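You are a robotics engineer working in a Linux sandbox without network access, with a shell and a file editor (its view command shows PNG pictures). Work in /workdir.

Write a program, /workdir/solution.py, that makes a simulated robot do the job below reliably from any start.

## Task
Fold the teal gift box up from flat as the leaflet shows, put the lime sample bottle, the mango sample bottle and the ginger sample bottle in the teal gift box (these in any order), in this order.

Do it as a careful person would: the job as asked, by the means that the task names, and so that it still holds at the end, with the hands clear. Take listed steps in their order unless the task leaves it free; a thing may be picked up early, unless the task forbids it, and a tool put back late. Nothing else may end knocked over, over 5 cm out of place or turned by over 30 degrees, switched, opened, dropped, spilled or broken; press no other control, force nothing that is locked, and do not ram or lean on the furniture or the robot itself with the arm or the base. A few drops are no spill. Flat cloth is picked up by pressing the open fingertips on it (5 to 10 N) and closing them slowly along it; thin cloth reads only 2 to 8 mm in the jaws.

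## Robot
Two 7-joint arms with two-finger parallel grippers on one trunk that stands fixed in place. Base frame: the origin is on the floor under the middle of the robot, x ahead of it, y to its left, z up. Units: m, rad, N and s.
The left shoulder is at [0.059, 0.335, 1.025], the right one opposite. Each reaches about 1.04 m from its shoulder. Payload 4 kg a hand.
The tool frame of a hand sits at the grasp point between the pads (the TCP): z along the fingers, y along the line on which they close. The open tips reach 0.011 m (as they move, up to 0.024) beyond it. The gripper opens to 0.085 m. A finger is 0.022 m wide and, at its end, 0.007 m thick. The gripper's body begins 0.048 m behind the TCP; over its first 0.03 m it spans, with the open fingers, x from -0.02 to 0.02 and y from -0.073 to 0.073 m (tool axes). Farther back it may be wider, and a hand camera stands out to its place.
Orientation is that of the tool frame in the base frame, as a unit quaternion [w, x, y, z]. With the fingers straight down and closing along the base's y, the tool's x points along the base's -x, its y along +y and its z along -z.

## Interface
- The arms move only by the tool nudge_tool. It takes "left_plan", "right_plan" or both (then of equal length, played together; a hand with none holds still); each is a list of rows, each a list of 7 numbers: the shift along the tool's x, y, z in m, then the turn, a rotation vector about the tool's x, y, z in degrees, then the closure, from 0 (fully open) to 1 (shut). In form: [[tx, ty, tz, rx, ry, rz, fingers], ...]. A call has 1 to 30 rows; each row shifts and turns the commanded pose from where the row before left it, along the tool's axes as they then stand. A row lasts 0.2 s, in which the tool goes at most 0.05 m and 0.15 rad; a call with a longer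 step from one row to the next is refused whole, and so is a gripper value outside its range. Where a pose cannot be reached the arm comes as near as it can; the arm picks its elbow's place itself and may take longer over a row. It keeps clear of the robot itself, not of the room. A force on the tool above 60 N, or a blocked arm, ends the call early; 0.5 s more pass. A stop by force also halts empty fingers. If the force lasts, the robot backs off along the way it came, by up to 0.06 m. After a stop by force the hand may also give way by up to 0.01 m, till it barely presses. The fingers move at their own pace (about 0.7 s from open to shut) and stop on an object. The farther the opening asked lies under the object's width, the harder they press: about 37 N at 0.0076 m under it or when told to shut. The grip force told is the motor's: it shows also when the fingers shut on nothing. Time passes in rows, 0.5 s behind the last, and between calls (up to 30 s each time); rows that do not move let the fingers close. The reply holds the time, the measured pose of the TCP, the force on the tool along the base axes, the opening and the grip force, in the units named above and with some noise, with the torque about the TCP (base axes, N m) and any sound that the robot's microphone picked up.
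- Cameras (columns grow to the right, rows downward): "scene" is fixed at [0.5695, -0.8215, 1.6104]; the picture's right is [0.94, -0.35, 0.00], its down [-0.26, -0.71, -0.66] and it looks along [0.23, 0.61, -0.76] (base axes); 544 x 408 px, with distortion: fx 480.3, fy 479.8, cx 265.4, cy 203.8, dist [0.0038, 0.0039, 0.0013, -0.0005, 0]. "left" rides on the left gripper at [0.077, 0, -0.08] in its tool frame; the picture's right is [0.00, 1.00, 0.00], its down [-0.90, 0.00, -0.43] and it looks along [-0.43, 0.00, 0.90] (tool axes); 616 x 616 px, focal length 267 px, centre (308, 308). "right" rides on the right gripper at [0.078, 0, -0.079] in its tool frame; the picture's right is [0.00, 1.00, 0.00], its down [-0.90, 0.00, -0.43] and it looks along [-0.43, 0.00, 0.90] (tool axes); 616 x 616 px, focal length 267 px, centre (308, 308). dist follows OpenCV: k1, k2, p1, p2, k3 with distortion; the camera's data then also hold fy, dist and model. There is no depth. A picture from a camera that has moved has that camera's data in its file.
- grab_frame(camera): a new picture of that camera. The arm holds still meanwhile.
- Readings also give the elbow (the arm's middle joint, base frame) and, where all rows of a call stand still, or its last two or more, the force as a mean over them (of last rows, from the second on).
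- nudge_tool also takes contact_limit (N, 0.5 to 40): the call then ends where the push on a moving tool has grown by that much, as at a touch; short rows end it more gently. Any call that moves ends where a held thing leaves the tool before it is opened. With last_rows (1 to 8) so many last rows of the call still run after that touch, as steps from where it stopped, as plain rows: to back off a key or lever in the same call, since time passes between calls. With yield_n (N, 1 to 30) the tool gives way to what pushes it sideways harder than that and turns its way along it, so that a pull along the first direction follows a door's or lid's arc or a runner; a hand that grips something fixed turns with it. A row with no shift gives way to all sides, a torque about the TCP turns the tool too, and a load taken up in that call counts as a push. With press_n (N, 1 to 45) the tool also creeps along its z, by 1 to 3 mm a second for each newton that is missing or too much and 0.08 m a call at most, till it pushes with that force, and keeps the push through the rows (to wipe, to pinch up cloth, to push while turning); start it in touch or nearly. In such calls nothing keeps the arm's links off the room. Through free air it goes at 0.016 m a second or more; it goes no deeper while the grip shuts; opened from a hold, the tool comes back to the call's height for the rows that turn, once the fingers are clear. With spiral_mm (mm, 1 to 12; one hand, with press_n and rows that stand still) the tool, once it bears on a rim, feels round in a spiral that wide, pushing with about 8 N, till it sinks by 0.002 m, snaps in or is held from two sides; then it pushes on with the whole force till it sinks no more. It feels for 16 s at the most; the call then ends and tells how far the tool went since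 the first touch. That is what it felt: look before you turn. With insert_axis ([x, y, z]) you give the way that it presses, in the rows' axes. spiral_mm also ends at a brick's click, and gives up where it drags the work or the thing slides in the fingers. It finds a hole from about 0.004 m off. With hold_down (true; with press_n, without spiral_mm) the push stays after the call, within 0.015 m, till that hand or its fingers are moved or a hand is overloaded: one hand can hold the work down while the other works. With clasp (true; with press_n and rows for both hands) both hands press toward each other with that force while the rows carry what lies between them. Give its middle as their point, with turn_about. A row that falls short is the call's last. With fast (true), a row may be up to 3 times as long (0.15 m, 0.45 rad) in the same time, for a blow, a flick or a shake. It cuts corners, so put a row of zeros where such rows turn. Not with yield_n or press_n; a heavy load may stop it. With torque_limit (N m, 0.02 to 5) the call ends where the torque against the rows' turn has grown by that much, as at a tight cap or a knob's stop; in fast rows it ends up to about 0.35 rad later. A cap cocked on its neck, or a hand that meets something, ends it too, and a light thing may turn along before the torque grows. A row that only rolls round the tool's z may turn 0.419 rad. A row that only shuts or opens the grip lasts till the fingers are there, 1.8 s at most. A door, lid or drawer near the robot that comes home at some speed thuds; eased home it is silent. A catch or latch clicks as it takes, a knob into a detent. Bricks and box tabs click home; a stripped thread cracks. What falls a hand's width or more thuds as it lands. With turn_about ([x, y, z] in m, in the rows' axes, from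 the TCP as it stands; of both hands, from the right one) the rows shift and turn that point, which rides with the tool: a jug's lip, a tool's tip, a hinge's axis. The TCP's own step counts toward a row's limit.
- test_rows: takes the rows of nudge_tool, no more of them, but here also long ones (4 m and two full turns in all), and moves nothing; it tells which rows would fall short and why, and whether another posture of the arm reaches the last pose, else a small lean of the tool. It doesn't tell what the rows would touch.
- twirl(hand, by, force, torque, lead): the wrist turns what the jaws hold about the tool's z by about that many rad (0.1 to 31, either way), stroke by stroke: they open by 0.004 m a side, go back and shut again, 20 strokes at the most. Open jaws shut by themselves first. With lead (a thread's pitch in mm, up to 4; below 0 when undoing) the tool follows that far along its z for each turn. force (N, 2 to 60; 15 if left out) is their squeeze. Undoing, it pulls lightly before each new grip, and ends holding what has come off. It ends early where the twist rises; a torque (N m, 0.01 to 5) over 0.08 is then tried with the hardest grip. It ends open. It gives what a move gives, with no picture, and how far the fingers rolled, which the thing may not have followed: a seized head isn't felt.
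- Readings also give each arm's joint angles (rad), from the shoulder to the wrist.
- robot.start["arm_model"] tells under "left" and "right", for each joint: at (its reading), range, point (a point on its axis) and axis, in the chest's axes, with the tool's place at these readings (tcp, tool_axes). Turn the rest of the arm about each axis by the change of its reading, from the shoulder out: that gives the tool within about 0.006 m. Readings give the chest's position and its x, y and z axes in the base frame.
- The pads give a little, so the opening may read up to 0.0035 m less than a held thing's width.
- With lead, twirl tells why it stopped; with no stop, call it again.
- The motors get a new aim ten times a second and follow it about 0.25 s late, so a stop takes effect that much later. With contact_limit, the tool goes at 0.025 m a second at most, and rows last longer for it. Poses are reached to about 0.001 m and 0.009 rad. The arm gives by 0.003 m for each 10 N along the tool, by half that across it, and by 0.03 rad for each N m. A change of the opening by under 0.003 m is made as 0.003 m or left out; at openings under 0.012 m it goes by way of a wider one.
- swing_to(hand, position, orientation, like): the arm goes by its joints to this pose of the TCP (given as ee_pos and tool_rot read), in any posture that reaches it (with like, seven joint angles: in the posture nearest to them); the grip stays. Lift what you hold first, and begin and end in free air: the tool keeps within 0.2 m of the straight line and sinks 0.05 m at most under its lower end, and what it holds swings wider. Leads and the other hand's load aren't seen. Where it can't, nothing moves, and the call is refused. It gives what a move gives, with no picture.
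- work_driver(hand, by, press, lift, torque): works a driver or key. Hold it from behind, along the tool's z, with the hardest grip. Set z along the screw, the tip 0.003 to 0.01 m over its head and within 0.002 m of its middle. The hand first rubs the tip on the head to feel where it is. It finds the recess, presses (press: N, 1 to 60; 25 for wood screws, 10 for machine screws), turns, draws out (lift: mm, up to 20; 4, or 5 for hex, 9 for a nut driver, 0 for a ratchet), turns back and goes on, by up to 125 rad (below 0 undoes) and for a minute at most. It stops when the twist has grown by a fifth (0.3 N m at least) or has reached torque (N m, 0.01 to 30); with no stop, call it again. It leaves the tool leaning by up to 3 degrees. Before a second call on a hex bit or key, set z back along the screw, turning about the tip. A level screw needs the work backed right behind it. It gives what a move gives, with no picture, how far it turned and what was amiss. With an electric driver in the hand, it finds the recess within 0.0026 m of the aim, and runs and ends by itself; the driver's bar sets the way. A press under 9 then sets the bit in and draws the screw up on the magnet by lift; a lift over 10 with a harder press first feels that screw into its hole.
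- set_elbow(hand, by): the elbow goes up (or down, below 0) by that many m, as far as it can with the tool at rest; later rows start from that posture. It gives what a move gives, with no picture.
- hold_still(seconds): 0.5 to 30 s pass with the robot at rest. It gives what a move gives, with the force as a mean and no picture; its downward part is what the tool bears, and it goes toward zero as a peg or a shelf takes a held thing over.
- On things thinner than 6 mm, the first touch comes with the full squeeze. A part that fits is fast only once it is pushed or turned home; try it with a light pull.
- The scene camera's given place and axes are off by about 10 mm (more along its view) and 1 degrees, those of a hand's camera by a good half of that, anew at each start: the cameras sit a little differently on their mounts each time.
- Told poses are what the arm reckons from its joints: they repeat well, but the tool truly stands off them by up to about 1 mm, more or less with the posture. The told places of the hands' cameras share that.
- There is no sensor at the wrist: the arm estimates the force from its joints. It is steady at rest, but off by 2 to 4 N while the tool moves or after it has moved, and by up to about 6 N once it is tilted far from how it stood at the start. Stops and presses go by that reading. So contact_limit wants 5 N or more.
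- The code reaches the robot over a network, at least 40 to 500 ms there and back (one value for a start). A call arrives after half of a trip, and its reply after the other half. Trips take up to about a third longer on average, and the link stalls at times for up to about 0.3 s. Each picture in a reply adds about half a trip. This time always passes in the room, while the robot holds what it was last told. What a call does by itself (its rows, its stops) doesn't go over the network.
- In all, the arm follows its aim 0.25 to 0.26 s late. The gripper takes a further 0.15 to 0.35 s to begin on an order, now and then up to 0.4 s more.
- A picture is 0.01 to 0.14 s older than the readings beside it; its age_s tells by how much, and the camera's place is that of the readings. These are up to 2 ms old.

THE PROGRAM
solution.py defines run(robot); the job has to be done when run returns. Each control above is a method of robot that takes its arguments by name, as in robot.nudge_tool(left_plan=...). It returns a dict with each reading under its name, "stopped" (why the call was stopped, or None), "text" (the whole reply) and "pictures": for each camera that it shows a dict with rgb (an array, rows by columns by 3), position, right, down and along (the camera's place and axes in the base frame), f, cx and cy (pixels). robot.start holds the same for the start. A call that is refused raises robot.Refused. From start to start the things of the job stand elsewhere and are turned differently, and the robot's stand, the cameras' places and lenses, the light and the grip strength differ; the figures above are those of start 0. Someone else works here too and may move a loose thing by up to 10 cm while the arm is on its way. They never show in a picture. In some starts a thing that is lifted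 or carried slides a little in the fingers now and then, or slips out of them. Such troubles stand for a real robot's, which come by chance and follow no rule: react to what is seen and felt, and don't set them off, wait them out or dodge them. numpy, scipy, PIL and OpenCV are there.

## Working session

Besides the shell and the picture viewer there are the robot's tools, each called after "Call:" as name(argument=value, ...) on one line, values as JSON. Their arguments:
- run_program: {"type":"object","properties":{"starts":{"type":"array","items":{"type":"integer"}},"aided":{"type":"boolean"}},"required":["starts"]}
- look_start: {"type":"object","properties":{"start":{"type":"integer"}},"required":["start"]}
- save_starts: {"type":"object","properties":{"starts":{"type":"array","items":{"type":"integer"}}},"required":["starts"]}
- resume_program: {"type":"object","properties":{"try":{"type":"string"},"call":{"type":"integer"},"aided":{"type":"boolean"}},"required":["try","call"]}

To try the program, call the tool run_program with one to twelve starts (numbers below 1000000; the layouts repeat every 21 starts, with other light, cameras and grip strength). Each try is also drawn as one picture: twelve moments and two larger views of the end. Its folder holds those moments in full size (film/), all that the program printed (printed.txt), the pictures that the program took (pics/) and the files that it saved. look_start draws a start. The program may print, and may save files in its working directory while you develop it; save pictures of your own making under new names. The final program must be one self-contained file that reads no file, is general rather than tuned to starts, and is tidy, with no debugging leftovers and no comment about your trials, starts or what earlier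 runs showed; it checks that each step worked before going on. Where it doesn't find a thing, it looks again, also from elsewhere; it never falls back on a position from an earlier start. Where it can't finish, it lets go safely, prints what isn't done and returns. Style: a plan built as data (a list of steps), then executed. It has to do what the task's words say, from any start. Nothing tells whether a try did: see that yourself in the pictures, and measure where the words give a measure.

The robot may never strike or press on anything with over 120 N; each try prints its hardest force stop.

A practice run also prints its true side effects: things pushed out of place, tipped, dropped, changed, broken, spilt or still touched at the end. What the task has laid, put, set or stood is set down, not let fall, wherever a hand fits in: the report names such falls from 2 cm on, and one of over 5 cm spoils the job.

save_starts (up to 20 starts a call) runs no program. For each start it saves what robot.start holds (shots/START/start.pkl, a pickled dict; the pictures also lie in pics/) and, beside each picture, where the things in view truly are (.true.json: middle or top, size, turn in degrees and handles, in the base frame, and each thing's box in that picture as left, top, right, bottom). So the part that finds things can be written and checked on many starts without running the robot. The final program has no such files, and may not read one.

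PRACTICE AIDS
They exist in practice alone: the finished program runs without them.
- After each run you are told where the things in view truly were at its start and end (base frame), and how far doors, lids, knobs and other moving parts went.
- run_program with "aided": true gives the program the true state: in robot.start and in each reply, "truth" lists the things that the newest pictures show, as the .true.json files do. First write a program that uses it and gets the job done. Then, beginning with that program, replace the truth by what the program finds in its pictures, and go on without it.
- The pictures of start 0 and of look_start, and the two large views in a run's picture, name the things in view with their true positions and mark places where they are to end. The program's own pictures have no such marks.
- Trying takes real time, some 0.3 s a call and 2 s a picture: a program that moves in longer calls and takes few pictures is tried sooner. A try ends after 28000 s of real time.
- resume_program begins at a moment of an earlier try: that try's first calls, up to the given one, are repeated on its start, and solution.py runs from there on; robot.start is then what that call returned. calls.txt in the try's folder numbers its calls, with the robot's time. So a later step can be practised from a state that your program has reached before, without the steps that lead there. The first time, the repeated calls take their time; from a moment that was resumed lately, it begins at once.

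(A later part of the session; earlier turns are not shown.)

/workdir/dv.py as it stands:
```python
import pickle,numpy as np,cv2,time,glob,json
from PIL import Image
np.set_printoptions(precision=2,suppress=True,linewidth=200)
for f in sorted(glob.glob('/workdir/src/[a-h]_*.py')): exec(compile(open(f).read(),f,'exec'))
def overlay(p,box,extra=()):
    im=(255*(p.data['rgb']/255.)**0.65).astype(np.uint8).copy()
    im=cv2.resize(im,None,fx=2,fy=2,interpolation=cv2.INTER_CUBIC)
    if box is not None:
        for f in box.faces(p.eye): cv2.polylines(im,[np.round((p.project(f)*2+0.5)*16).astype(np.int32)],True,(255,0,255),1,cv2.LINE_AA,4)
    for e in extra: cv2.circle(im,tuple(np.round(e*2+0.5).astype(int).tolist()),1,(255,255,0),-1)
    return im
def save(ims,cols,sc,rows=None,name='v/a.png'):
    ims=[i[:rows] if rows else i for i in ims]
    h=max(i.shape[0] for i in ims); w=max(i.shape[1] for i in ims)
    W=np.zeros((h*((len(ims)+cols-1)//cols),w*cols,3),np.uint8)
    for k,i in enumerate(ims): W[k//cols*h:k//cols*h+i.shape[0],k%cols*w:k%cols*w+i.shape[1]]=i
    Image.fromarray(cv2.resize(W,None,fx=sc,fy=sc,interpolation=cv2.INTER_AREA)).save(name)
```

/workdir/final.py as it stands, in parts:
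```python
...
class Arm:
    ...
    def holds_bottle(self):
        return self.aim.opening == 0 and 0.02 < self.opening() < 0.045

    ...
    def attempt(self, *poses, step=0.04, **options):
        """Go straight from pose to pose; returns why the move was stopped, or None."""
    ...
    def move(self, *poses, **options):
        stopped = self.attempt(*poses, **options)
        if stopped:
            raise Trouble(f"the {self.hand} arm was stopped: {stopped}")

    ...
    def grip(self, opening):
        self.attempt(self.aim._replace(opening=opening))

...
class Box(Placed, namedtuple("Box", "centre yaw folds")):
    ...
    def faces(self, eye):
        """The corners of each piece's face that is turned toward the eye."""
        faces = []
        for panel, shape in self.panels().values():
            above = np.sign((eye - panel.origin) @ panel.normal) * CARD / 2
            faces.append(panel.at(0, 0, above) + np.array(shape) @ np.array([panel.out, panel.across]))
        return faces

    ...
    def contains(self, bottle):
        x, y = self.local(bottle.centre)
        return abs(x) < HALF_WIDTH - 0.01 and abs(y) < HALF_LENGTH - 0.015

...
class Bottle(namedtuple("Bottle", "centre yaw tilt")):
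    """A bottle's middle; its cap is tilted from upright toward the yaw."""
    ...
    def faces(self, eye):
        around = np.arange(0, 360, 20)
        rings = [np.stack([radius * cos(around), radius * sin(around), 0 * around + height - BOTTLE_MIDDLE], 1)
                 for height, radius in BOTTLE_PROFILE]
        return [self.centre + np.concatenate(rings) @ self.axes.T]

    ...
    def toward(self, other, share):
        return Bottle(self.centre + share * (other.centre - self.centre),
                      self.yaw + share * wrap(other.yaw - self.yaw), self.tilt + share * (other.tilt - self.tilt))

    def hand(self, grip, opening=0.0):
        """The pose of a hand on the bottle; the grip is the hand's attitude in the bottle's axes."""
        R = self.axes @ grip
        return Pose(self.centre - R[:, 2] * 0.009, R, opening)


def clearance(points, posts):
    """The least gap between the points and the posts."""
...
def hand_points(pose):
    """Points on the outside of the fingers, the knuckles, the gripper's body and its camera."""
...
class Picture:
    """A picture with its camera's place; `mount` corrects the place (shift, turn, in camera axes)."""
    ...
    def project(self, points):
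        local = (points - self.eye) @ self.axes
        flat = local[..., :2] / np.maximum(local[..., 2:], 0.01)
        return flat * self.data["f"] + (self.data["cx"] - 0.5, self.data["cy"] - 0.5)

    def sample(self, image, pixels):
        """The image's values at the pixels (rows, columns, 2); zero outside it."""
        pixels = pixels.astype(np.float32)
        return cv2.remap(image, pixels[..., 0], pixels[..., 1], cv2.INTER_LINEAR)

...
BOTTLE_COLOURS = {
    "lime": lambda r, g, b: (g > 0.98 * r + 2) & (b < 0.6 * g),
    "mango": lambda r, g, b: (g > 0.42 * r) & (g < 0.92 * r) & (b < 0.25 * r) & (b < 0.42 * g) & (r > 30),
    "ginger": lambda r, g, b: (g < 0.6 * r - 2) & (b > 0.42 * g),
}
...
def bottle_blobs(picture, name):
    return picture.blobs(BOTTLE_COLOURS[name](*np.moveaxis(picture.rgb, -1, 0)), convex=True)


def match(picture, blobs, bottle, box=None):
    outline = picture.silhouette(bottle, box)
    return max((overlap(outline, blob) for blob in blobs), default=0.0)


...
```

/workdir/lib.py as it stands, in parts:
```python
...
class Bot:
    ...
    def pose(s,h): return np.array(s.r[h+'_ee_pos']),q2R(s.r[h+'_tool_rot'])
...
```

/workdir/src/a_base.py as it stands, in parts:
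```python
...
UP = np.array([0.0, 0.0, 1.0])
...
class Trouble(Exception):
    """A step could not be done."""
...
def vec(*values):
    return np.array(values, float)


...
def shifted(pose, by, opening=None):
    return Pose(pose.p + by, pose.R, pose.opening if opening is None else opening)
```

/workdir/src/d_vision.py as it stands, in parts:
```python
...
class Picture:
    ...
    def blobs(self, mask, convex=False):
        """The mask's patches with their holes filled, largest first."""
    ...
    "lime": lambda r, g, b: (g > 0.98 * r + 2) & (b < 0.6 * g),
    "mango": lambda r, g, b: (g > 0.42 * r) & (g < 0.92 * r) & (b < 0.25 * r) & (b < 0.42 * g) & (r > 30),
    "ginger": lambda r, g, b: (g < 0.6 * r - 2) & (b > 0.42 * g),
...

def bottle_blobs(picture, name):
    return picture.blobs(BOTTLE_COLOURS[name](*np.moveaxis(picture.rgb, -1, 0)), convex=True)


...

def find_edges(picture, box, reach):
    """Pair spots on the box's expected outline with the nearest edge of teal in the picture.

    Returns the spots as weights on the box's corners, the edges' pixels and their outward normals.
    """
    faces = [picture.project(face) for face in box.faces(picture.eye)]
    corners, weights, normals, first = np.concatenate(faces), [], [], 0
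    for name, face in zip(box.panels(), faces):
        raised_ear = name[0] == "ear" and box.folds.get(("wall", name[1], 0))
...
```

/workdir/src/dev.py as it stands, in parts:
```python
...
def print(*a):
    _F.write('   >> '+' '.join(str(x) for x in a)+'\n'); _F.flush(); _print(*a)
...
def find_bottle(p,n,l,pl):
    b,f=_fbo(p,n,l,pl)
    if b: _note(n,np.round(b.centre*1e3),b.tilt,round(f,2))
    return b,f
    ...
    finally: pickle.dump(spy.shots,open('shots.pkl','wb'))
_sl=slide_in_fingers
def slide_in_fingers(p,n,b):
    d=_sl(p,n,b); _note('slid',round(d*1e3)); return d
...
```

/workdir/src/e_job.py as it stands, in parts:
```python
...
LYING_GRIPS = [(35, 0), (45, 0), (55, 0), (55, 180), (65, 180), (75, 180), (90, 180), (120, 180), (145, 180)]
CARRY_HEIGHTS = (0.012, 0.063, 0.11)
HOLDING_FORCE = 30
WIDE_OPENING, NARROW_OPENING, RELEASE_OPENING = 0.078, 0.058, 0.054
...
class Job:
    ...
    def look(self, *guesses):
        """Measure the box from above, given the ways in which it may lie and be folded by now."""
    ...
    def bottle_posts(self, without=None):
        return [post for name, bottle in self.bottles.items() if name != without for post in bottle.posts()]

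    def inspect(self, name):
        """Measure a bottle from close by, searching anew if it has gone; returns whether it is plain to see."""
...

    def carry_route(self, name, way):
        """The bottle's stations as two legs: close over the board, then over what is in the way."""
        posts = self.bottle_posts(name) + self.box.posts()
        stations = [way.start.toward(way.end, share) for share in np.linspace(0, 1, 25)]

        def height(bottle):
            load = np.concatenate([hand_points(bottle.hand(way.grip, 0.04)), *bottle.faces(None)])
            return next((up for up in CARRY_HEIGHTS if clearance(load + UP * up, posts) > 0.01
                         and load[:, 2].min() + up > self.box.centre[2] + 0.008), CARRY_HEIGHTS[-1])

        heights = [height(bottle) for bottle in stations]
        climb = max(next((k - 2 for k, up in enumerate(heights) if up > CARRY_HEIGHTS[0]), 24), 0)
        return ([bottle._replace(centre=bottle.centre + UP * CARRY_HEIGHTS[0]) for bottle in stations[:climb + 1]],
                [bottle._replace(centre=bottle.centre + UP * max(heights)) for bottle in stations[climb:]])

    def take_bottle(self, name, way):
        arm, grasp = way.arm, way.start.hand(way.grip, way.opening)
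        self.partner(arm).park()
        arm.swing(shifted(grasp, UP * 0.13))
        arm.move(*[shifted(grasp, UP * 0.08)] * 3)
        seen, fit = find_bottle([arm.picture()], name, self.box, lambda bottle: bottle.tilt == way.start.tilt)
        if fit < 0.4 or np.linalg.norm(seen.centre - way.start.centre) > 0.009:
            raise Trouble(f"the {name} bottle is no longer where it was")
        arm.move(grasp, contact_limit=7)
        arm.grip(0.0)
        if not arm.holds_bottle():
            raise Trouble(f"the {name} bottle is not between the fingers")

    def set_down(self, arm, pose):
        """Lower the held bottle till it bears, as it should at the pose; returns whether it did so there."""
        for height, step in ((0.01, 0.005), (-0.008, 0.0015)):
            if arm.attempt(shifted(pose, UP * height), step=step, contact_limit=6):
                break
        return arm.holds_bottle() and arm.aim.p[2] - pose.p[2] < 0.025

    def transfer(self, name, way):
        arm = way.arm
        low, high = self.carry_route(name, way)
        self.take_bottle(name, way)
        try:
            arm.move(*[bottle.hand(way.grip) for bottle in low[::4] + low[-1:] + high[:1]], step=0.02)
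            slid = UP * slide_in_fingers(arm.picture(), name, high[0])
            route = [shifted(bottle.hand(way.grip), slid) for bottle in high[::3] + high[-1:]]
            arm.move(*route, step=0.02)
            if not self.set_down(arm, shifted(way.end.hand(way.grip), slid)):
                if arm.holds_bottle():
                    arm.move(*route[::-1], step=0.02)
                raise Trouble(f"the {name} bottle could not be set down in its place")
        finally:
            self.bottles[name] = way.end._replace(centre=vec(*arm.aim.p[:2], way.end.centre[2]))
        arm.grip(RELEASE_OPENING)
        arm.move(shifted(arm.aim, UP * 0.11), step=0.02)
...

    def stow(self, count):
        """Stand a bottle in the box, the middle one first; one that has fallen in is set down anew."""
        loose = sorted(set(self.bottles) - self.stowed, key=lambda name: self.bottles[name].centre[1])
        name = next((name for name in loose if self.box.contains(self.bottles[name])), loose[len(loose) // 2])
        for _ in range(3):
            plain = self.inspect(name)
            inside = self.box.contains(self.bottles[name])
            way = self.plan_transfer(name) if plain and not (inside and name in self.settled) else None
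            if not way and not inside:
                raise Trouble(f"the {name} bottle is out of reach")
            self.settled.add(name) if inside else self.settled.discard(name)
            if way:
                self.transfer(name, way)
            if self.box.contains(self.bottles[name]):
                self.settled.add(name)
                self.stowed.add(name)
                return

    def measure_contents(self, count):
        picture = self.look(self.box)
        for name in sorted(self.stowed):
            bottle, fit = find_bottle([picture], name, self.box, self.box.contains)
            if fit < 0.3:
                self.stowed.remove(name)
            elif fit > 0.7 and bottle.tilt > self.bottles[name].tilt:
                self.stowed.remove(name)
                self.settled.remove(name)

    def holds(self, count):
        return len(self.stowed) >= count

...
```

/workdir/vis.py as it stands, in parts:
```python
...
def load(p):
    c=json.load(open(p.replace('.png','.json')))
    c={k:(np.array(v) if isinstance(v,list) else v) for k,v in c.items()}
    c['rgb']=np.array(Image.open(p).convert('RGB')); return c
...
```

View /workdir/v/a.png

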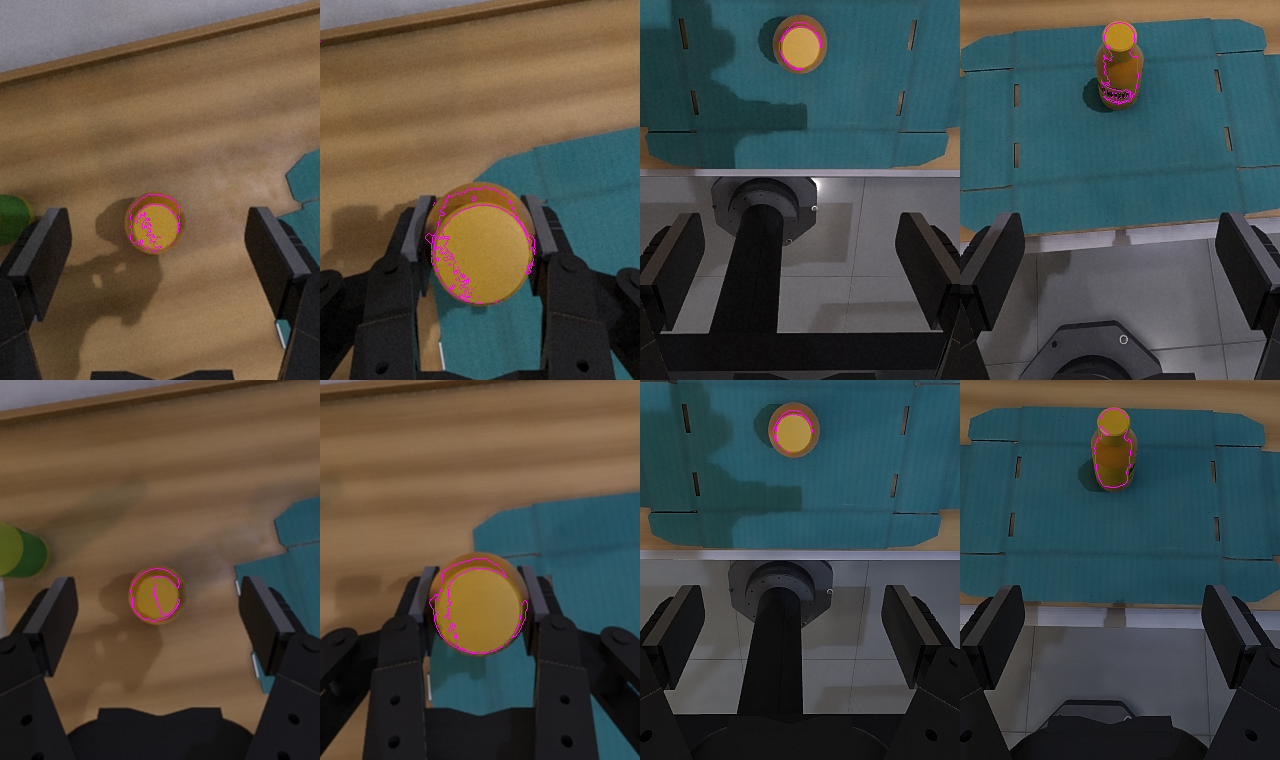

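```bash
cd /workdir && cat > t7.py <<'E'
exec(open('dv.py').read())
import os
for run in ['028_start0','029_start1','029_start2','029_start4','029_start6','022_start13','022_start3','022_start5','021_start8']:
    S=pickle.load(open(f'runs/{run}/shots.pkl','rb'))
    try: M=dict(zip(('left','right'),pickle.load(open(f'runs/{run}/states.pkl','rb'))[-1][2]['mounts']))
    except Exception: continue
    for cam in ('left','right'):
        caps=[];wood=[];body=[]
        for n,c,p,t in S:
            if c!=cam or 'mango sample bottle' not in t: continue
            P=Picture(p,M[c]); b=np.array(t['mango sample bottle']['centre'])
            px=P.project(b+UP*0.046)
            if 20<px[0]<596 and 20<px[1]<430 and np.linalg.norm(b-P.eye)<0.45:
                v=P.rgb[int(px[1])-1:int(px[1])+2,int(px[0])-1:int(px[0])+2].mean((0,1))
                if v[0]>v[2]*1.3: caps.append(v)
            g=np.array([[[x,y,0.722] for x in np.linspace(0.57,0.88,40)] for y in np.linspace(-0.3,0.3,60)])+vec(0,t['teal gift box']['centre'][1],0)
            w=P.sample(P.rgb,P.project(g)).reshape(-1,3); w=w[(w[:,0]>40)&(w[:,2]<0.7*w[:,0])]
            if len(w)>300: wood.append(w)
        if not caps or not wood: continue
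        caps=np.array(caps); wood=np.concatenate(wood)
        f=lambda v:(v[:,1]-v[:,2])/v[:,0]; h=lambda v:v[:,2]/v[:,1]
        print(run,cam,'cap (g-b)/r',np.sort(f(caps))[:3],'b/g',np.sort(h(caps))[::-1][:3],'| wood',np.percentile(f(wood),[50,90,97]),np.percentile(h(wood),[50,10,3]))
E
python3 t7.py
```

```text
028_start0 left cap (g-b)/r [0.54 0.6  0.63] b/g [0.31 0.23 0.19] | wood [0.23 0.27 0.29] [0.72 0.67 0.63]
028_start0 right cap (g-b)/r [0.27 0.62 0.65] b/g [0.68 0.12 0.03] | wood [0.23 0.28 0.32] [0.71 0.62 0.55]
029_start1 left cap (g-b)/r [0.47 0.5  0.55] b/g [0.39 0.34 0.27] | wood [0.25 0.28 0.41] [0.68 0.63 0.39]
029_start1 right cap (g-b)/r [0.38 0.38 0.38] b/g [0.52 0.52 0.52] | wood [0.24 0.27 0.3 ] [0.68 0.63 0.55]
029_start2 left cap (g-b)/r [0.5  0.54 0.6 ] b/g [0.36 0.3  0.22] | wood [0.23 0.27 0.29] [0.71 0.64 0.58]
029_start2 right cap (g-b)/r [0.52 0.52] b/g [0.26 0.26] | wood [0.22 0.26 0.28] [0.72 0.66 0.61]
029_start4 left cap (g-b)/r [0.54 0.57 0.59] b/g [0.31 0.26 0.22] | wood [0.26 0.29 0.31] [0.68 0.63 0.6 ]
029_start4 right cap (g-b)/r [0.61 0.61] b/g [0.18 0.17] | wood [0.25 0.29 0.3 ] [0.69 0.64 0.61]
029_start6 left cap (g-b)/r [0.46 0.51 0.57] b/g [0.41 0.33 0.25] | wood [0.23 0.26 0.39] [0.7  0.66 0.43]
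029_start6 right cap (g-b)/r [0.43 0.43 0.43] b/g [0.47 0.47 0.47] | wood [0.23 0.27 0.28] [0.71 0.66 0.59]
```

```bash
cd /workdir && cat > t8.py <<'E'
exec(open('dv.py').read())
import sys
old=BOTTLE_COLOURS['mango']
rules={'old':old,
 'a':lambda r,g,b: old(r,g,b)|((g-b>0.36*r)&(g<0.92*r)&(r>110)),
 'b':lambda r,g,b: (g-b>0.36*r)&(g<0.92*r)&(r>30),
 'c':lambda r,g,b: (g-b>0.36*r+1)&(g<0.92*r)|old(r,g,b),
 'd':lambda r,g,b: (g-b>0.33*r+5)&(g<0.92*r),
 }
R={k:[] for k in rules}
for run in sorted(glob.glob('runs/02[2-9]*'))+sorted(glob.glob('runs/03*')):
    try: S=pickle.load(open(f'{run}/shots.pkl','rb')); M=dict(zip(('left','right'),pickle.load(open(f'{run}/states.pkl','rb'))[-1][2]['mounts']))
    except Exception: continue
    if not M['left'].any(): continue
    seen=set()
    for n,c,p,t in S:
        if c=='scene' or 'mango sample bottle' not in t: continue
        key=(c,*np.round(np.array(p['position'])*50))
        if key in seen: continue
        seen.add(key)
        P=Picture(p,M[c]); b=Bottle(np.array(t['mango sample bottle']['centre'])-UP*0.0025,0,0); px=P.project(b.centre)
        if 60<px[0]<556 and 60<px[1]<420 and np.linalg.norm(b.centre-P.eye)<0.42 and b.centre[2]<0.78:
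            for k,f in rules.items():
                BOTTLE_COLOURS['mango']=f; R[k].append(match(P,bottle_blobs(P,'mango'),b))
for k,v in R.items(): print(k,len(v),np.round(np.mean(v),3),np.sort(v)[:14])
E
python3 t8.py
```

```text
old 39 0.832 [0.65 0.68 0.7  0.75 0.76 0.76 0.77 0.77 0.77 0.78 0.79 0.8  0.81 0.81]
a 39 0.844 [0.68 0.7  0.71 0.75 0.76 0.77 0.78 0.78 0.8  0.8  0.81 0.82 0.82 0.83]
b 39 0.834 [0.18 0.25 0.75 0.75 0.76 0.77 0.78 0.8  0.82 0.82 0.83 0.84 0.85 0.86]
c 39 0.859 [0.58 0.75 0.75 0.76 0.77 0.78 0.8  0.81 0.82 0.82 0.84 0.86 0.86 0.86]
d 39 0.863 [0.72 0.74 0.75 0.77 0.78 0.79 0.8  0.82 0.82 0.83 0.85 0.86 0.86 0.86]
```

```bash
cd /workdir && sed -i "s/key=(c,\*np.round(np.array(p\['position'\])\*50))/key=(c,*np.round(np.array(p['position'])*50),*np.round(np.array(t['mango sample bottle']['centre'])*50))/" t8.py && python3 t8.py
```

```text
old 44 0.784 [0.   0.   0.56 0.65 0.68 0.7  0.73 0.75 0.76 0.76 0.76 0.77 0.77 0.77]
a 44 0.825 [0.56 0.66 0.66 0.68 0.7  0.71 0.73 0.75 0.76 0.76 0.77 0.78 0.78 0.8 ]
b 44 0.823 [0.18 0.25 0.61 0.66 0.67 0.75 0.75 0.76 0.77 0.78 0.8  0.82 0.82 0.83]
c 44 0.844 [0.58 0.62 0.65 0.66 0.75 0.75 0.76 0.77 0.78 0.8  0.81 0.82 0.82 0.84]
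d 44 0.848 [0.62 0.65 0.65 0.72 0.74 0.75 0.77 0.78 0.79 0.8  0.82 0.82 0.83 0.85]
```

```bash
cd /workdir && python3 - <<'E'
def rep(a,b,n=1):
    global s
    assert s.count(a)>=1,a
    s=s.replace(a,b)
s=open('src/d_vision.py').read()
rep('"mango": lambda r, g, b: (g > 0.42 * r) & (g < 0.92 * r) & (b < 0.25 * r) & (b < 0.42 * g) & (r > 30),','"mango": lambda r, g, b: (g - b > 0.33 * r + 5) & (g < 0.92 * r),')
a=s.index("def slide_in_fingers("); b=s.index("def find_edges(")
s=s[:a]+s[b:]
rep('''def bottle_blobs(picture, name):
    return picture.blobs(BOTTLE_COLOURS[name](*np.moveaxis(picture.rgb, -1, 0)), convex=True)
''','''def bottle_blobs(picture, name):
    return picture.blobs(BOTTLE_COLOURS[name](*np.moveaxis(picture.rgb, -1, 0)), convex=True)
''')
open('src/d_vision.py','w').write(s)
s=open('src/dev.py').read()
a=s.index("_sl=slide"); b=s.index("_pt=Job")
s=s[:a]+s[b:]
open('src/dev.py','w').write(s)
s=open('src/e_job.py').read()
rep("CARRY_HEIGHTS = (0.012, 0.063, 0.11)","CARRY_HEIGHTS = (0.012, 0.069, 0.115)")
a=s.index("    def carry_route("); b=s.index("    def take_bottle(")
s=s[:a]+'''    def carry_route(self, name, way):
        """The hand's poses as two legs: close over the board, then over whatever is in the way."""
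        posts = self.bottle_posts(name) + self.box.posts()
        stations = [way.start.toward(way.end, share) for share in np.linspace(0, 1, 25)]

        def height(bottle):
            load = np.concatenate([hand_points(bottle.hand(way.grip, 0.04)), *bottle.faces(None)])
            return next((up for up in CARRY_HEIGHTS if clearance(load + UP * up, posts) > 0.012
                         and load[:, 2].min() + up > self.box.centre[2] + 0.008), CARRY_HEIGHTS[-1])

        heights = [height(bottle) for bottle in stations]
        climb = max(next((k - 2 for k, up in enumerate(heights) if up > CARRY_HEIGHTS[0]), 24), 0)
        return [[shifted(bottle.hand(way.grip), UP * up) for bottle in leg[:-1:3] + leg[-1:]]
                for leg, up in ((stations[:climb + 1], CARRY_HEIGHTS[0]), (stations[climb:], max(heights)))]

'''+s[b:]
a=s.index("    def set_down("); b=s.index("    def stow(")
s=s[:a]+'''    def set_down(self, arm, pose):
        """Lower the held bottle till it bears, as it should at the pose; returns whether it did so there."""
        for height, step in ((0.008, 0.004), (-0.008, 0.0015)):
            if arm.attempt(shifted(pose, UP * height), step=step, contact_limit=6):
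                break
        return arm.holds_bottle() and arm.aim.p[2] - pose.p[2] < 0.03

    def transfer(self, name, way):
        arm, (low, high) = way.arm, self.carry_route(name, way)
        self.take_bottle(name, way)
        stopped = arm.attempt(*low, *high, step=0.02)
        if not stopped and not self.set_down(arm, way.end.hand(way.grip)):
            stopped = "it found no footing"
            if arm.holds_bottle():
                arm.attempt(*high[::-1], step=0.02)
        if stopped:
            self.bottles[name] = way.start._replace(centre=vec(*arm.aim.p[:2], way.start.centre[2]))
            raise Trouble(f"the {name} bottle did not reach its place ({stopped})")
        self.bottles[name] = way.end
        arm.grip(RELEASE_OPENING)
        arm.move(shifted(arm.aim, UP * 0.11), step=0.02)

'''+s[b:]
a=s.index("    def measure_contents("); b=s.index("    def holds(")
s=s[:a]+'''    def measure_contents(self, count):
        picture = self.look(self.box)
        for name in sorted(self.stowed):
            bottle, fit = find_bottle([picture], name, self.box, self.box.contains)
            if fit < 0.45 or bottle.tilt != self.bottles[name].tilt:
                tilt = self.bottles[name].tilt
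                self.inspect(name)
                if self.bottles[name].tilt > tilt or not self.box.contains(self.bottles[name]):
                    self.stowed.remove(name)
                    self.settled.remove(name)

'''+s[b:]
open('src/e_job.py','w').write(s)
E
./mk
```

```text
1294 solution.py
```

Call:
run_program(starts=[0,7,8,9,2,14], aided=true)

```text
start 0: the program ran to its end; ended at 693 s after 257 calls; force stops 0; side effects: none; picture: runs/030_start0/film.png
truly, at the start (base frame, m): teal gift box middle [0.675, -0.165, 0.723], turned -90.0 degrees; lime sample bottle middle [0.672, 0.194, 0.768], turned -5.0 degrees; teal gift box inside top [0.679, -0.165, 0.725], turned -90.0 degrees; mango sample bottle middle [0.768, 0.238, 0.768], turned 52.0 degrees; ginger sample bottle middle [0.791, -0.437, 0.768], turned 42.0 degrees; teal gift box front wall middle [0.589, -0.165, 0.723], turned to 0.0 degrees (shut 90.0, open 0.0); teal gift box right front ear middle [0.591, -0.302, 0.723], turned to 0.0 degrees (shut 90.0, open 0.0); teal gift box right outer wall middle [0.675, -0.303, 0.723], turned to 0.0 degrees (shut 90.0, open 0.0); teal gift box right wall top middle [0.675, -0.33, 0.723], turned to 0.0 degrees (shut 90.0, open 0.0); teal gift box right inner wall middle [0.675, -0.357, 0.723], turned to 0.0 degrees (shut 90.0, open 0.0); teal gift box left front ear middle [0.591, -0.028, 0.723], turned to 0.0 degrees (shut 90.0, open 0.0); teal gift box left inner wall middle [0.675, 0.026, 0.723], turned to 0.0 degrees (shut 90.0, open 0.0); bamboo board middle [0.73, -0.165, 0.722], turned -90.0 degrees; teal gift box left outer wall middle [0.675, -0.028, 0.723], turned to 0.0 degrees (shut 90.0, open 0.0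); teal gift box left wall top middle [0.675, 0.0, 0.723], turned to 0.0 degrees (shut 90.0, open 0.0); teal gift box back wall middle [0.761, -0.165, 0.723], turned to 0.0 degrees (shut 90.0, open 0.0)
truly, at the end (base frame, m): teal gift box middle [0.66, -0.164, 0.723], turned -89.0 degrees; lime sample bottle middle [0.683, -0.164, 0.771], turned 11.0 degrees; teal gift box inside top [0.664, -0.164, 0.725], turned -89.0 degrees; mango sample bottle middle [0.635, -0.112, 0.771], turned 62.0 degrees; ginger sample bottle middle [0.639, -0.217, 0.771], turned 51.0 degrees; teal gift box right wall top middle [0.661, -0.275, 0.771], turned to 92.1 degrees (shut 90.0, open 0.0); teal gift box front wall middle [0.598, -0.165, 0.748], turned to 89.8 degrees (shut 90.0, open 0.0); teal gift box right outer wall middle [0.661, -0.278, 0.748], turned to 89.4 degrees (shut 90.0, open 0.0); teal gift box right inner wall middle [0.661, -0.271, 0.748], turned to 87.1 degrees (shut 90.0, open 0.0); teal gift box back wall middle [0.722, -0.164, 0.748], turned to 90.0 degrees (shut 90.0, open 0.0); teal gift box left wall top middle [0.659, -0.054, 0.771], turned to 92.3 degrees (shut 90.0, open 0.0); teal gift box left inner wall middle [0.659, -0.058, 0.748], turned to 86.8 degrees (shut 90.0, open 0.0); teal gift box left outer wall middle [0.659, -0.051, 0.748], turned to 89.4 degrees (shut 90.0, open 0.0); bamboo board middle [0.731, -0.165, 0.722], turned -90.0 degrees
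truly, parts that move: teal gift box front wall turns from 90 (shut) to 0 (open) degrees: 0 at the start, 0 to 161 on the way, 89.8 at the end; teal gift box right front ear turns from 90 (shut) to 0 (open) degrees: 0 at the start, -77 to 166.5 on the way, 89.5 at the end; teal gift box right outer wall turns from 90 (shut) to 0 (open) degrees: 0 at the start, 0 to 90.6 on the way, 89.4 at the end; teal gift box right wall top turns from 90 (shut) to 0 (open) degrees: 0 at the start, 0 to 97.6 on the way, 92.1 at the end; teal gift box right inner wall turns from 90 (shut) to 0 (open) degrees: 0 at the start, 0 to 109.9 on the way, 87.1 at the end; teal gift box left front ear turns from 90 (shut) to 0 (open) degrees: 0 at the start, -77 to 172 on the way, 89.5 at the end; teal gift box left inner wall turns from 90 (shut) to 0 (open) degrees: 0 at the start, 0 to 109 on the way, 86.8 at the end; teal gift box left outer wall turns from 90 (shut) to 0 (open) degrees: 0 at the start, 0 to 90.6 on the way, 89.4 at the end
The box is folded and holds the three bottles.

start 7: the program ran to its end; ended at 579 s after 253 calls; force stops 0; side effects: none; picture: runs/030_start7/film.png
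truly, at the start (base frame, m): teal gift box middle [0.675, -0.115, 0.723], turned -90.0 degrees; lime sample bottle middle [0.707, 0.209, 0.768], turned -161.0 degrees; teal gift box inside top [0.679, -0.115, 0.725], turned -90.0 degrees; mango sample bottle middle [0.819, 0.063, 0.768], turned 104.0 degrees; ginger sample bottle middle [0.862, -0.255, 0.768], turned -35.0 degrees; teal gift box right front ear middle [0.591, -0.252, 0.723], turned to 0.0 degrees (shut 90.0, open 0.0); teal gift box left front ear middle [0.591, 0.022, 0.723], turned to 0.0 degrees (shut 90.0, open 0.0); teal gift box right inner wall middle [0.675, -0.307, 0.723], turned to 0.0 degrees (shut 90.0, open 0.0); teal gift box right wall top middle [0.675, -0.28, 0.723], turned to 0.0 degrees (shut 90.0, open 0.0); teal gift box right outer wall middle [0.675, -0.253, 0.723], turned to 0.0 degrees (shut 90.0, open 0.0); teal gift box left inner wall middle [0.675, 0.076, 0.723], turned to 0.0 degrees (shut 90.0, open 0.0); teal gift box left wall top middle [0.675, 0.05, 0.723], turned to 0.0 degrees (shut 90.0, open 0.0); teal gift box left outer wall middle [0.675, 0.022, 0.723], turned to 0.0 degrees (shut 90.0, open 0.0); teal gift box front wall middle [0.589, -0.115, 0.723], turned to 0.0 degrees (shut 90.0, open 0.0); teal gift box right back ear middle [0.759, -0.252, 0.723], turned to 0.0 degrees (shut 90.0, open 0.0); teal gift box left back ear middle [0.759, 0.022, 0.723], turned to 0.0 degrees (shut 90.0, open 0.0)
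truly, at the end (base frame, m): teal gift box middle [0.661, -0.114, 0.723], turned -89.0 degrees; lime sample bottle middle [0.637, -0.059, 0.771], turned -154.0 degrees; teal gift box inside top [0.665, -0.114, 0.725], turned -89.0 degrees; mango sample bottle middle [0.685, -0.112, 0.771], turned 118.0 degrees; ginger sample bottle middle [0.641, -0.166, 0.771], turned -32.0 degrees; teal gift box right wall top middle [0.662, -0.224, 0.771], turned to 91.9 degrees (shut 90.0, open 0.0); teal gift box right outer wall middle [0.662, -0.227, 0.748], turned to 89.4 degrees (shut 90.0, open 0.0); teal gift box right inner wall middle [0.662, -0.22, 0.748], turned to 87.2 degrees (shut 90.0, open 0.0); teal gift box front wall middle [0.599, -0.114, 0.748], turned to 89.8 degrees (shut 90.0, open 0.0); teal gift box back wall middle [0.723, -0.113, 0.748], turned to 89.6 degrees (shut 90.0, open 0.0); teal gift box left wall top middle [0.66, -0.003, 0.771], turned to 92.6 degrees (shut 90.0, open 0.0)
truly, parts that move: teal gift box right front ear turns from 90 (shut) to 0 (open) degrees: 0 at the start, -78.7 to 171.2 on the way, 89.5 at the end; teal gift box left front ear turns from 90 (shut) to 0 (open) degrees: 0 at the start, -78.7 to 172 on the way, 89.5 at the end; teal gift box right inner wall turns from 90 (shut) to 0 (open) degrees: 0 at the start, 0 to 109.9 on the way, 87.2 at the end; teal gift box right wall top turns from 90 (shut) to 0 (open) degrees: 0 at the start, -0.1 to 93.7 on the way, 91.9 at the end; teal gift box right outer wall turns from 90 (shut) to 0 (open) degrees: 0 at the start, 0 to 90.8 on the way, 89.4 at the end; teal gift box left inner wall turns from 90 (shut) to 0 (open) degrees: 0 at the start, 0 to 109 on the way, 86.6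 at the end; teal gift box left wall top turns from 90 (shut) to 0 (open) degrees: 0 at the start, 0 to 96 on the way, 92.6 at the end; teal gift box left outer wall turns from 90 (shut) to 0 (open) degrees: 0 at the start, 0 to 90.7 on the way, 89.4 at the end
The box is folded and holds the three bottles.

start 8: the program ran to its end; ended at 714 s after 318 calls; force stops 0; side effects: none; picture: runs/030_start8/film.png
truly, at the start (base frame, m): teal gift box middle [0.679, -0.114, 0.723], turned -89.0 degrees; lime sample bottle middle [0.649, 0.139, 0.768], turned 148.0 degrees; teal gift box inside top [0.683, -0.114, 0.725], turned -89.0 degrees; mango sample bottle middle [0.846, 0.19, 0.768], turned -154.0 degrees; ginger sample bottle middle [0.831, -0.114, 0.768], turned 77.0 degrees; teal gift box right front ear middle [0.596, -0.252, 0.723], turned to 0.0 degrees (shut 90.0, open 0.0); teal gift box front wall middle [0.594, -0.115, 0.723], turned to 0.0 degrees (shut 90.0, open 0.0); teal gift box right outer wall middle [0.681, -0.252, 0.723], turned to 0.0 degrees (shut 90.0, open 0.0); teal gift box right wall top middle [0.681, -0.279, 0.723], turned to 0.0 degrees (shut 90.0, open 0.0); teal gift box right inner wall middle [0.681, -0.306, 0.723], turned to 0.0 degrees (shut 90.0, open 0.0); teal gift box left front ear middle [0.594, 0.022, 0.723], turned to 0.0 degrees (shut 90.0, open 0.0); bamboo board middle [0.734, -0.114, 0.722], turned -89.0 degrees; teal gift box right back ear middle [0.765, -0.25, 0.723], turned to 0.0 degrees (shut 90.0, open 0.0); teal gift box left inner wall middle [0.677, 0.077, 0.723], turned to 0.0 degrees (shut 90.0, open 0.0); teal gift box back wall middle [0.765, -0.113, 0.723], turned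 to 0.0 degrees (shut 90.0, open 0.0); teal gift box left outer wall middle [0.678, 0.023, 0.723], turned to 0.0 degrees (shut 90.0, open 0.0)
truly, at the end (base frame, m): teal gift box middle [0.668, -0.206, 0.723], turned -89.0 degrees; lime sample bottle middle [0.697, -0.206, 0.771], turned 157.0 degrees; teal gift box inside top [0.672, -0.206, 0.725], turned -89.0 degrees; mango sample bottle middle [0.647, -0.153, 0.771], turned -147.0 degrees; ginger sample bottle middle [0.832, -0.114, 0.768], turned 77.0 degrees; teal gift box front wall middle [0.606, -0.208, 0.748], turned to 90.0 degrees (shut 90.0, open 0.0); teal gift box right wall top middle [0.67, -0.317, 0.771], turned to 92.2 degrees (shut 90.0, open 0.0); teal gift box right inner wall middle [0.67, -0.313, 0.748], turned to 87.0 degrees (shut 90.0, open 0.0); teal gift box right outer wall middle [0.67, -0.32, 0.748], turned to 89.4 degrees (shut 90.0, open 0.0); teal gift box left wall top middle [0.665, -0.096, 0.771], turned to 92.4 degrees (shut 90.0, open 0.0); teal gift box back wall middle [0.729, -0.205, 0.748], turned to 89.5 degrees (shut 90.0, open 0.0); teal gift box left inner wall middle [0.665, -0.1, 0.748], turned to 86.8 degrees (shut 90.0, open 0.0); teal gift box left outer wall middle [0.665, -0.093, 0.748], turned to 89.4 degrees (shut 90.0, open 0.0)
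truly, parts that move: teal gift box right front ear turns from 90 (shut) to 0 (open) degrees: 0 at the start, -77.1 to 169.2 on the way, 89.5 at the end; teal gift box front wall turns from 90 (shut) to 0 (open) degrees: 0 at the start, 0 to 160.9 on the way, 90 at the end; teal gift box right outer wall turns from 90 (shut) to 0 (open) degrees: 0 at the start, 0 to 90.8 on the way, 89.4 at the end; teal gift box right wall top turns from 90 (shut) to 0 (open) degrees: 0 at the start, 0 to 97.1 on the way, 92.2 at the end; teal gift box right inner wall turns from 90 (shut) to 0 (open) degrees: 0 at the start, 0 to 110.3 on the way, 87 at the end; teal gift box left front ear turns from 90 (shut) to 0 (open) degrees: 0 at the start, -77.1 to 172 on the way, 89.5 at the end; teal gift box right back ear turns from 90 (shut) to 0 (open) degrees: 0 at the start, -77.3 to 170.4 on the way, 89.5 at the end; teal gift box left inner wall turns from 90 (shut) to 0 (open) degrees: 0 at the start, 0 to 107.7 on the way, 86.8 at the end
put the third bottle in the box: the ginger bottle is no longer where it was
put the third bottle in the box: the ginger bottle is no longer where it was
put the third bottle in the box: the ginger bottle is no longer where it was
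put the third bottle in the box: the ginger bottle is no longer where it was
put the third bottle in the box: the ginger bottle is no longer where it was
put the third bottle in the box: the ginger bottle is no longer where it was
put the third bottle in the box: the ginger bottle is no longer where it was
put the third bottle in the box: the ginger bottle is no longer where it was
Stopped (no attempt succeeded). Not done: put the third bottle in the box

start 9: the program ran to its end; ended at 780 s after 318 calls; force stops 1, the hardest at 60 N; side effects: none; picture: runs/030_start9/film.png
truly, at the start (base frame, m): teal gift box middle [0.675, -0.115, 0.723], turned -90.0 degrees; lime sample bottle middle [0.812, 0.28, 0.768], turned 12.0 degrees; teal gift box inside top [0.679, -0.115, 0.725], turned -90.0 degrees; mango sample bottle middle [0.742, 0.258, 0.768], turned 84.0 degrees; ginger sample bottle middle [0.816, -0.371, 0.768], turned -14.0 degrees; teal gift box right front ear middle [0.591, -0.252, 0.723], turned to 0.0 degrees (shut 90.0, open 0.0); teal gift box front wall middle [0.589, -0.115, 0.723], turned to 0.0 degrees (shut 90.0, open 0.0); teal gift box right outer wall middle [0.675, -0.253, 0.723], turned to 0.0 degrees (shut 90.0, open 0.0); teal gift box right wall top middle [0.675, -0.28, 0.723], turned to 0.0 degrees (shut 90.0, open 0.0); teal gift box right inner wall middle [0.675, -0.307, 0.723], turned to 0.0 degrees (shut 90.0, open 0.0); teal gift box left front ear middle [0.591, 0.022, 0.723], turned to 0.0 degrees (shut 90.0, open 0.0); teal gift box left inner wall middle [0.675, 0.076, 0.723], turned to 0.0 degrees (shut 90.0, open 0.0); teal gift box left wall top middle [0.675, 0.05, 0.723], turned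 to 0.0 degrees (shut 90.0, open 0.0); bamboo board middle [0.73, -0.115, 0.722], turned -90.0 degrees; teal gift box right back ear middle [0.759, -0.252, 0.723], turned to 0.0 degrees (shut 90.0, open 0.0); teal gift box back wall middle [0.761, -0.115, 0.723], turned to 0.0 degrees (shut 90.0, open 0.0)
truly, at the end (base frame, m): teal gift box middle [0.661, -0.115, 0.723], turned -90.0 degrees; lime sample bottle middle [0.638, -0.06, 0.771], turned 12.0 degrees; teal gift box inside top [0.665, -0.115, 0.725], turned -90.0 degrees; mango sample bottle middle [0.684, -0.114, 0.771], turned 84.0 degrees; ginger sample bottle middle [0.817, -0.371, 0.768], turned -14.0 degrees; teal gift box right wall top middle [0.661, -0.225, 0.771], turned to 92.1 degrees (shut 90.0, open 0.0); teal gift box right outer wall middle [0.661, -0.228, 0.748], turned to 89.4 degrees (shut 90.0, open 0.0); teal gift box front wall middle [0.6, -0.115, 0.748], turned to 89.9 degrees (shut 90.0, open 0.0); teal gift box back wall middle [0.723, -0.115, 0.748], turned to 89.6 degrees (shut 90.0, open 0.0); teal gift box left wall top middle [0.661, -0.005, 0.771], turned to 92.4 degrees (shut 90.0, open 0.0)
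truly, parts that move: teal gift box right front ear turns from 90 (shut) to 0 (open) degrees: 0 at the start, -78 to 170.7 on the way, 89.5 at the end; teal gift box front wall turns from 90 (shut) to 0 (open) degrees: 0 at the start, 0 to 161.2 on the way, 89.9 at the end; teal gift box right outer wall turns from 90 (shut) to 0 (open) degrees: 0 at the start, 0 to 90.6 on the way, 89.4 at the end; teal gift box right wall top turns from 90 (shut) to 0 (open) degrees: 0 at the start, 0 to 97.2 on the way, 92.1 at the end; teal gift box right inner wall turns from 90 (shut) to 0 (open) degrees: 0 at the start, 0 to 108.8 on the way, 87.1 at the end; teal gift box left front ear turns from 90 (shut) to 0 (open) degrees: 0 at the start, -78 to 172 on the way, 89.5 at the end; teal gift box left inner wall turns from 90 (shut) to 0 (open) degrees: 0 at the start, 0 to 108.7 on the way, 86.7 at the end; teal gift box left wall top turns from 90 (shut) to 0 (open) degrees: 0 at the start, 0 to 98.1 on the way, 92.4 at the end
fold up the second long wall: the left arm was stopped: stopped in row 18 (right hand): the force on the tool passed its limit at 60 N (the readings are from after the stop); the commanded pose is now the measured one
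put the third bottle in the box: the ginger bottle is no longer where it was
put the third bottle in the box: the ginger bottle is no longer where it was
put the third bottle in the box: the ginger bottle is no longer where it was
put the third bottle in the box: the ginger bottle is no longer where it was
put the third bottle in the box: the ginger bottle is no longer where it was
put the third bottle in the box: the ginger bottle is no longer where it was
put the third bottle in the box: the ginger bottle is no longer where it was
put the third bottle in the box: the ginger bottle is no longer where it was
Stopped (no attempt succeeded). Not done: put the third bottle in the box

start 2: the program ran to its end; ended at 597 s after 256 calls; force stops 0; side effects: none; picture: runs/030_start2/film.png
truly, at the start (base frame, m): teal gift box middle [0.675, -0.115, 0.723], turned -90.0 degrees; lime sample bottle middle [0.875, 0.041, 0.768], turned 162.0 degrees; teal gift box inside top [0.679, -0.115, 0.725], turned -90.0 degrees; mango sample bottle middle [0.746, 0.303, 0.768], turned 174.0 degrees; ginger sample bottle middle [0.833, -0.127, 0.768], turned 151.0 degrees; teal gift box right front ear middle [0.591, -0.252, 0.723], turned to 0.0 degrees (shut 90.0, open 0.0); teal gift box front wall middle [0.589, -0.115, 0.723], turned to 0.0 degrees (shut 90.0, open 0.0); teal gift box right outer wall middle [0.675, -0.253, 0.723], turned to 0.0 degrees (shut 90.0, open 0.0); teal gift box right wall top middle [0.675, -0.28, 0.723], turned to 0.0 degrees (shut 90.0, open 0.0); teal gift box right inner wall middle [0.675, -0.307, 0.723], turned to 0.0 degrees (shut 90.0, open 0.0); teal gift box left front ear middle [0.591, 0.022, 0.723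], turned to 0.0 degrees (shut 90.0, open 0.0); teal gift box left inner wall middle [0.675, 0.076, 0.723], turned to 0.0 degrees (shut 90.0, open 0.0); bamboo board middle [0.73, -0.115, 0.722], turned -90.0 degrees; teal gift box left wall top middle [0.675, 0.05, 0.723], turned to 0.0 degrees (shut 90.0, open 0.0); teal gift box right back ear middle [0.759, -0.252, 0.723], turned to 0.0 degrees (shut 90.0, open 0.0); teal gift box back wall middle [0.761, -0.115, 0.723], turned to 0.0 degrees (shut 90.0, open 0.0)
truly, at the end (base frame, m): teal gift box middle [0.659, -0.049, 0.723], turned -90.0 degrees; lime sample bottle middle [0.683, -0.05, 0.771], turned -179.0 degrees; teal gift box inside top [0.663, -0.05, 0.725], turned -90.0 degrees; mango sample bottle middle [0.635, 0.003, 0.771], turned 176.0 degrees; ginger sample bottle middle [0.638, -0.102, 0.771], turned 138.0 degrees; teal gift box right wall top middle [0.659, -0.16, 0.771], turned to 91.9 degrees (shut 90.0, open 0.0); teal gift box right outer wall middle [0.659, -0.163, 0.748], turned to 89.4 degrees (shut 90.0, open 0.0); teal gift box right inner wall middle [0.659, -0.156, 0.748], turned to 87.2 degrees (shut 90.0, open 0.0); teal gift box front wall middle [0.598, -0.049, 0.748], turned to 89.6 degrees (shut 90.0, open 0.0); teal gift box left wall top middle [0.66, 0.061, 0.771], turned to 92.4 degrees (shut 90.0, open 0.0); teal gift box left outer wall middle [0.66, 0.064, 0.748], turned to 89.4 degrees (shut 90.0, open 0.0)
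truly, parts that move: teal gift box right front ear turns from 90 (shut) to 0 (open) degrees: 0 at the start, -78.3 to 165.5 on the way, 89.5 at the end; teal gift box front wall turns from 90 (shut) to 0 (open) degrees: 0 at the start, 0 to 161.2 on the way, 89.6 at the end; teal gift box right outer wall turns from 90 (shut) to 0 (open) degrees: 0 at the start, 0 to 90.9 on the way, 89.4 at the end; teal gift box right wall top turns from 90 (shut) to 0 (open) degrees: 0 at the start, -0.1 to 93.7 on the way, 91.9 at the end; teal gift box right inner wall turns from 90 (shut) to 0 (open) degrees: 0 at the start, 0 to 108.7 on the way, 87.2 at the end; teal gift box left front ear turns from 90 (shut) to 0 (open) degrees: 0 at the start, -78.3 to 172 on the way, 89.5 at the end; teal gift box left inner wall turns from 90 (shut) to 0 (open) degrees: 0 at the start, 0 to 109.2 on the way, 86.8 at the end; teal gift box left wall top turns from 90 (shut) to 0 (open) degrees: 0 at the start, 0 to 96.3 on the way, 92.4 at the end
The box is folded and holds the three bottles.

start 14: the program ran to its end; ended at 284 s after 108 calls; force stops 4, the hardest at 73 N; side effects: none; picture: runs/030_start14/film.png
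truly, at the start (base frame, m): teal gift box middle [0.675, -0.165, 0.723], turned -90.0 degrees; lime sample bottle middle [0.738, 0.211, 0.768], turned -76.0 degrees; teal gift box inside top [0.679, -0.165, 0.725], turned -90.0 degrees; mango sample bottle middle [0.736, 0.122, 0.768], turned -81.0 degrees; ginger sample bottle middle [0.779, -0.41, 0.768], turned -58.0 degrees; teal gift box right front ear middle [0.591, -0.302, 0.723], turned to 0.0 degrees (shut 90.0, open 0.0); teal gift box left inner wall middle [0.675, 0.026, 0.723], turned to 0.0 degrees (shut 90.0, open 0.0); teal gift box left front ear middle [0.591, -0.028, 0.723], turned to 0.0 degrees (shut 90.0, open 0.0); teal gift box front wall middle [0.589, -0.165, 0.723], turned to 0.0 degrees (shut 90.0, open 0.0); teal gift box left wall top middle [0.675, 0.0, 0.723], turned to 0.0 degrees (shut 90.0, open 0.0); teal gift box right outer wall middle [0.675, -0.303, 0.723], turned to 0.0 degrees (shut 90.0, open 0.0); teal gift box right wall top middle [0.675, -0.33, 0.723], turned to 0.0 degrees (shut 90.0, open 0.0); teal gift box left outer wall middle [0.675, -0.028, 0.723], turned to 0.0 degrees (shut 90.0, open 0.0); teal gift box right inner wall middle [0.675, -0.357, 0.723], turned to 0.0 degrees (shut 90.0, open 0.0); teal gift box left back ear middle [0.759, -0.028, 0.723], turned to 0.0 degrees (shut 90.0, open 0.0); teal gift box right back ear middle [0.759, -0.302, 0.723], turned to 0.0 degrees (shut 90.0, open 0.0)
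truly, at the end (base frame, m): teal gift box middle [0.67, -0.155, 0.723], turned -91.0 degrees; lime sample bottle middle [0.738, 0.211, 0.768], turned -76.0 degrees; teal gift box inside top [0.674, -0.155, 0.725], turned -91.0 degrees; mango sample bottle middle [0.736, 0.122, 0.768], turned -81.0 degrees; ginger sample bottle middle [0.779, -0.41, 0.768], turned -58.0 degrees; teal gift box right front ear middle [0.598, -0.291, 0.745], turned to -0.3 degrees (shut 90.0, open 0.0); teal gift box front wall middle [0.599, -0.154, 0.746], turned to 68.0 degrees (shut 90.0, open 0.0); teal gift box right wall top middle [0.668, -0.32, 0.724], turned to 0.1 degrees (shut 90.0, open 0.0); teal gift box right outer wall middle [0.668, -0.293, 0.724], turned to 0.1 degrees (shut 90.0, open 0.0); teal gift box right inner wall middle [0.668, -0.347, 0.724], turned to 0.0 degrees (shut 90.0, open 0.0); teal gift box right back ear middle [0.753, -0.293, 0.724], turned to 0.1 degrees (shut 90.0, open 0.0); teal gift box left front ear middle [0.602, -0.018, 0.745], turned to -0.1 degrees (shut 90.0, open 0.0); bamboo board middle [0.73, -0.165, 0.722], turned -90.0 degrees; teal gift box back wall middle [0.756, -0.156, 0.724], turned to 0.1 degrees (shut 90.0, open 0.0)
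truly, parts that move: teal gift box right front ear turns from 90 (shut) to 0 (open) degrees: 0 at the start, -0.3 to 0 on the way, -0.3 at the end; teal gift box left inner wall turns from 90 (shut) to 0 (open) degrees: 0 at the start, 0 to 0 on the way, -0 at the end; teal gift box left front ear turns from 90 (shut) to 0 (open) degrees: 0 at the start, -0.1 to 0 on the way, -0.1 at the end; teal gift box front wall turns from 90 (shut) to 0 (open) degrees: 0 at the start, 0 to 123.4 on the way, 68 at the end; teal gift box left wall top turns from 90 (shut) to 0 (open) degrees: 0 at the start, 0 to 0 on the way, -0 at the end; teal gift box right outer wall turns from 90 (shut) to 0 (open) degrees: 0 at the start, 0 to 0.2 on the way, 0.1 at the end; teal gift box right wall top turns from 90 (shut) to 0 (open) degrees: 0 at the start, 0 to 0.1 on the way, 0.1 at the end; teal gift box left outer wall turns from 90 (shut) to 0 (open) degrees: 0 at the start, 0 to 0.1 on the way, 0 at the end
fold up the first long wall: the left arm was stopped: stopped in row 18 (right hand): the force on the tool passed its limit at 60 N (the readings are from after the stop); the commanded pose is now the measured one
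fold up the first long wall: the left arm was stopped: stopped in row 8 (left hand): the force on the tool passed its limit at 62 N (the readings are from after the stop); the commanded pose is now the measured one
fold up the first long wall: the left arm was stopped: stopped in row 9 (left hand): the force on the tool passed its limit at 67 N (the readings are from after the stop); the commanded pose is now the measured one
fold up the first long wall: the left arm was stopped: stopped in row 8 (left hand): the force on the tool passed its limit at 73 N (the readings are from after the stop); the commanded pose is now the measured one
Stopped (no attempt succeeded). Not done: fold up the first long wall; turn the second long wall to the edge; fold up the second long wall; turn the first end over the edge; fold in the first end's ears; roll the first end over its ears and lock it; turn the second end over the edge; fold in the second end's ears; roll the second end over its ears and lock it; set the box back on the board; put the first bottle in the box; put the second bottle in the box; put the third bottle in the box
```

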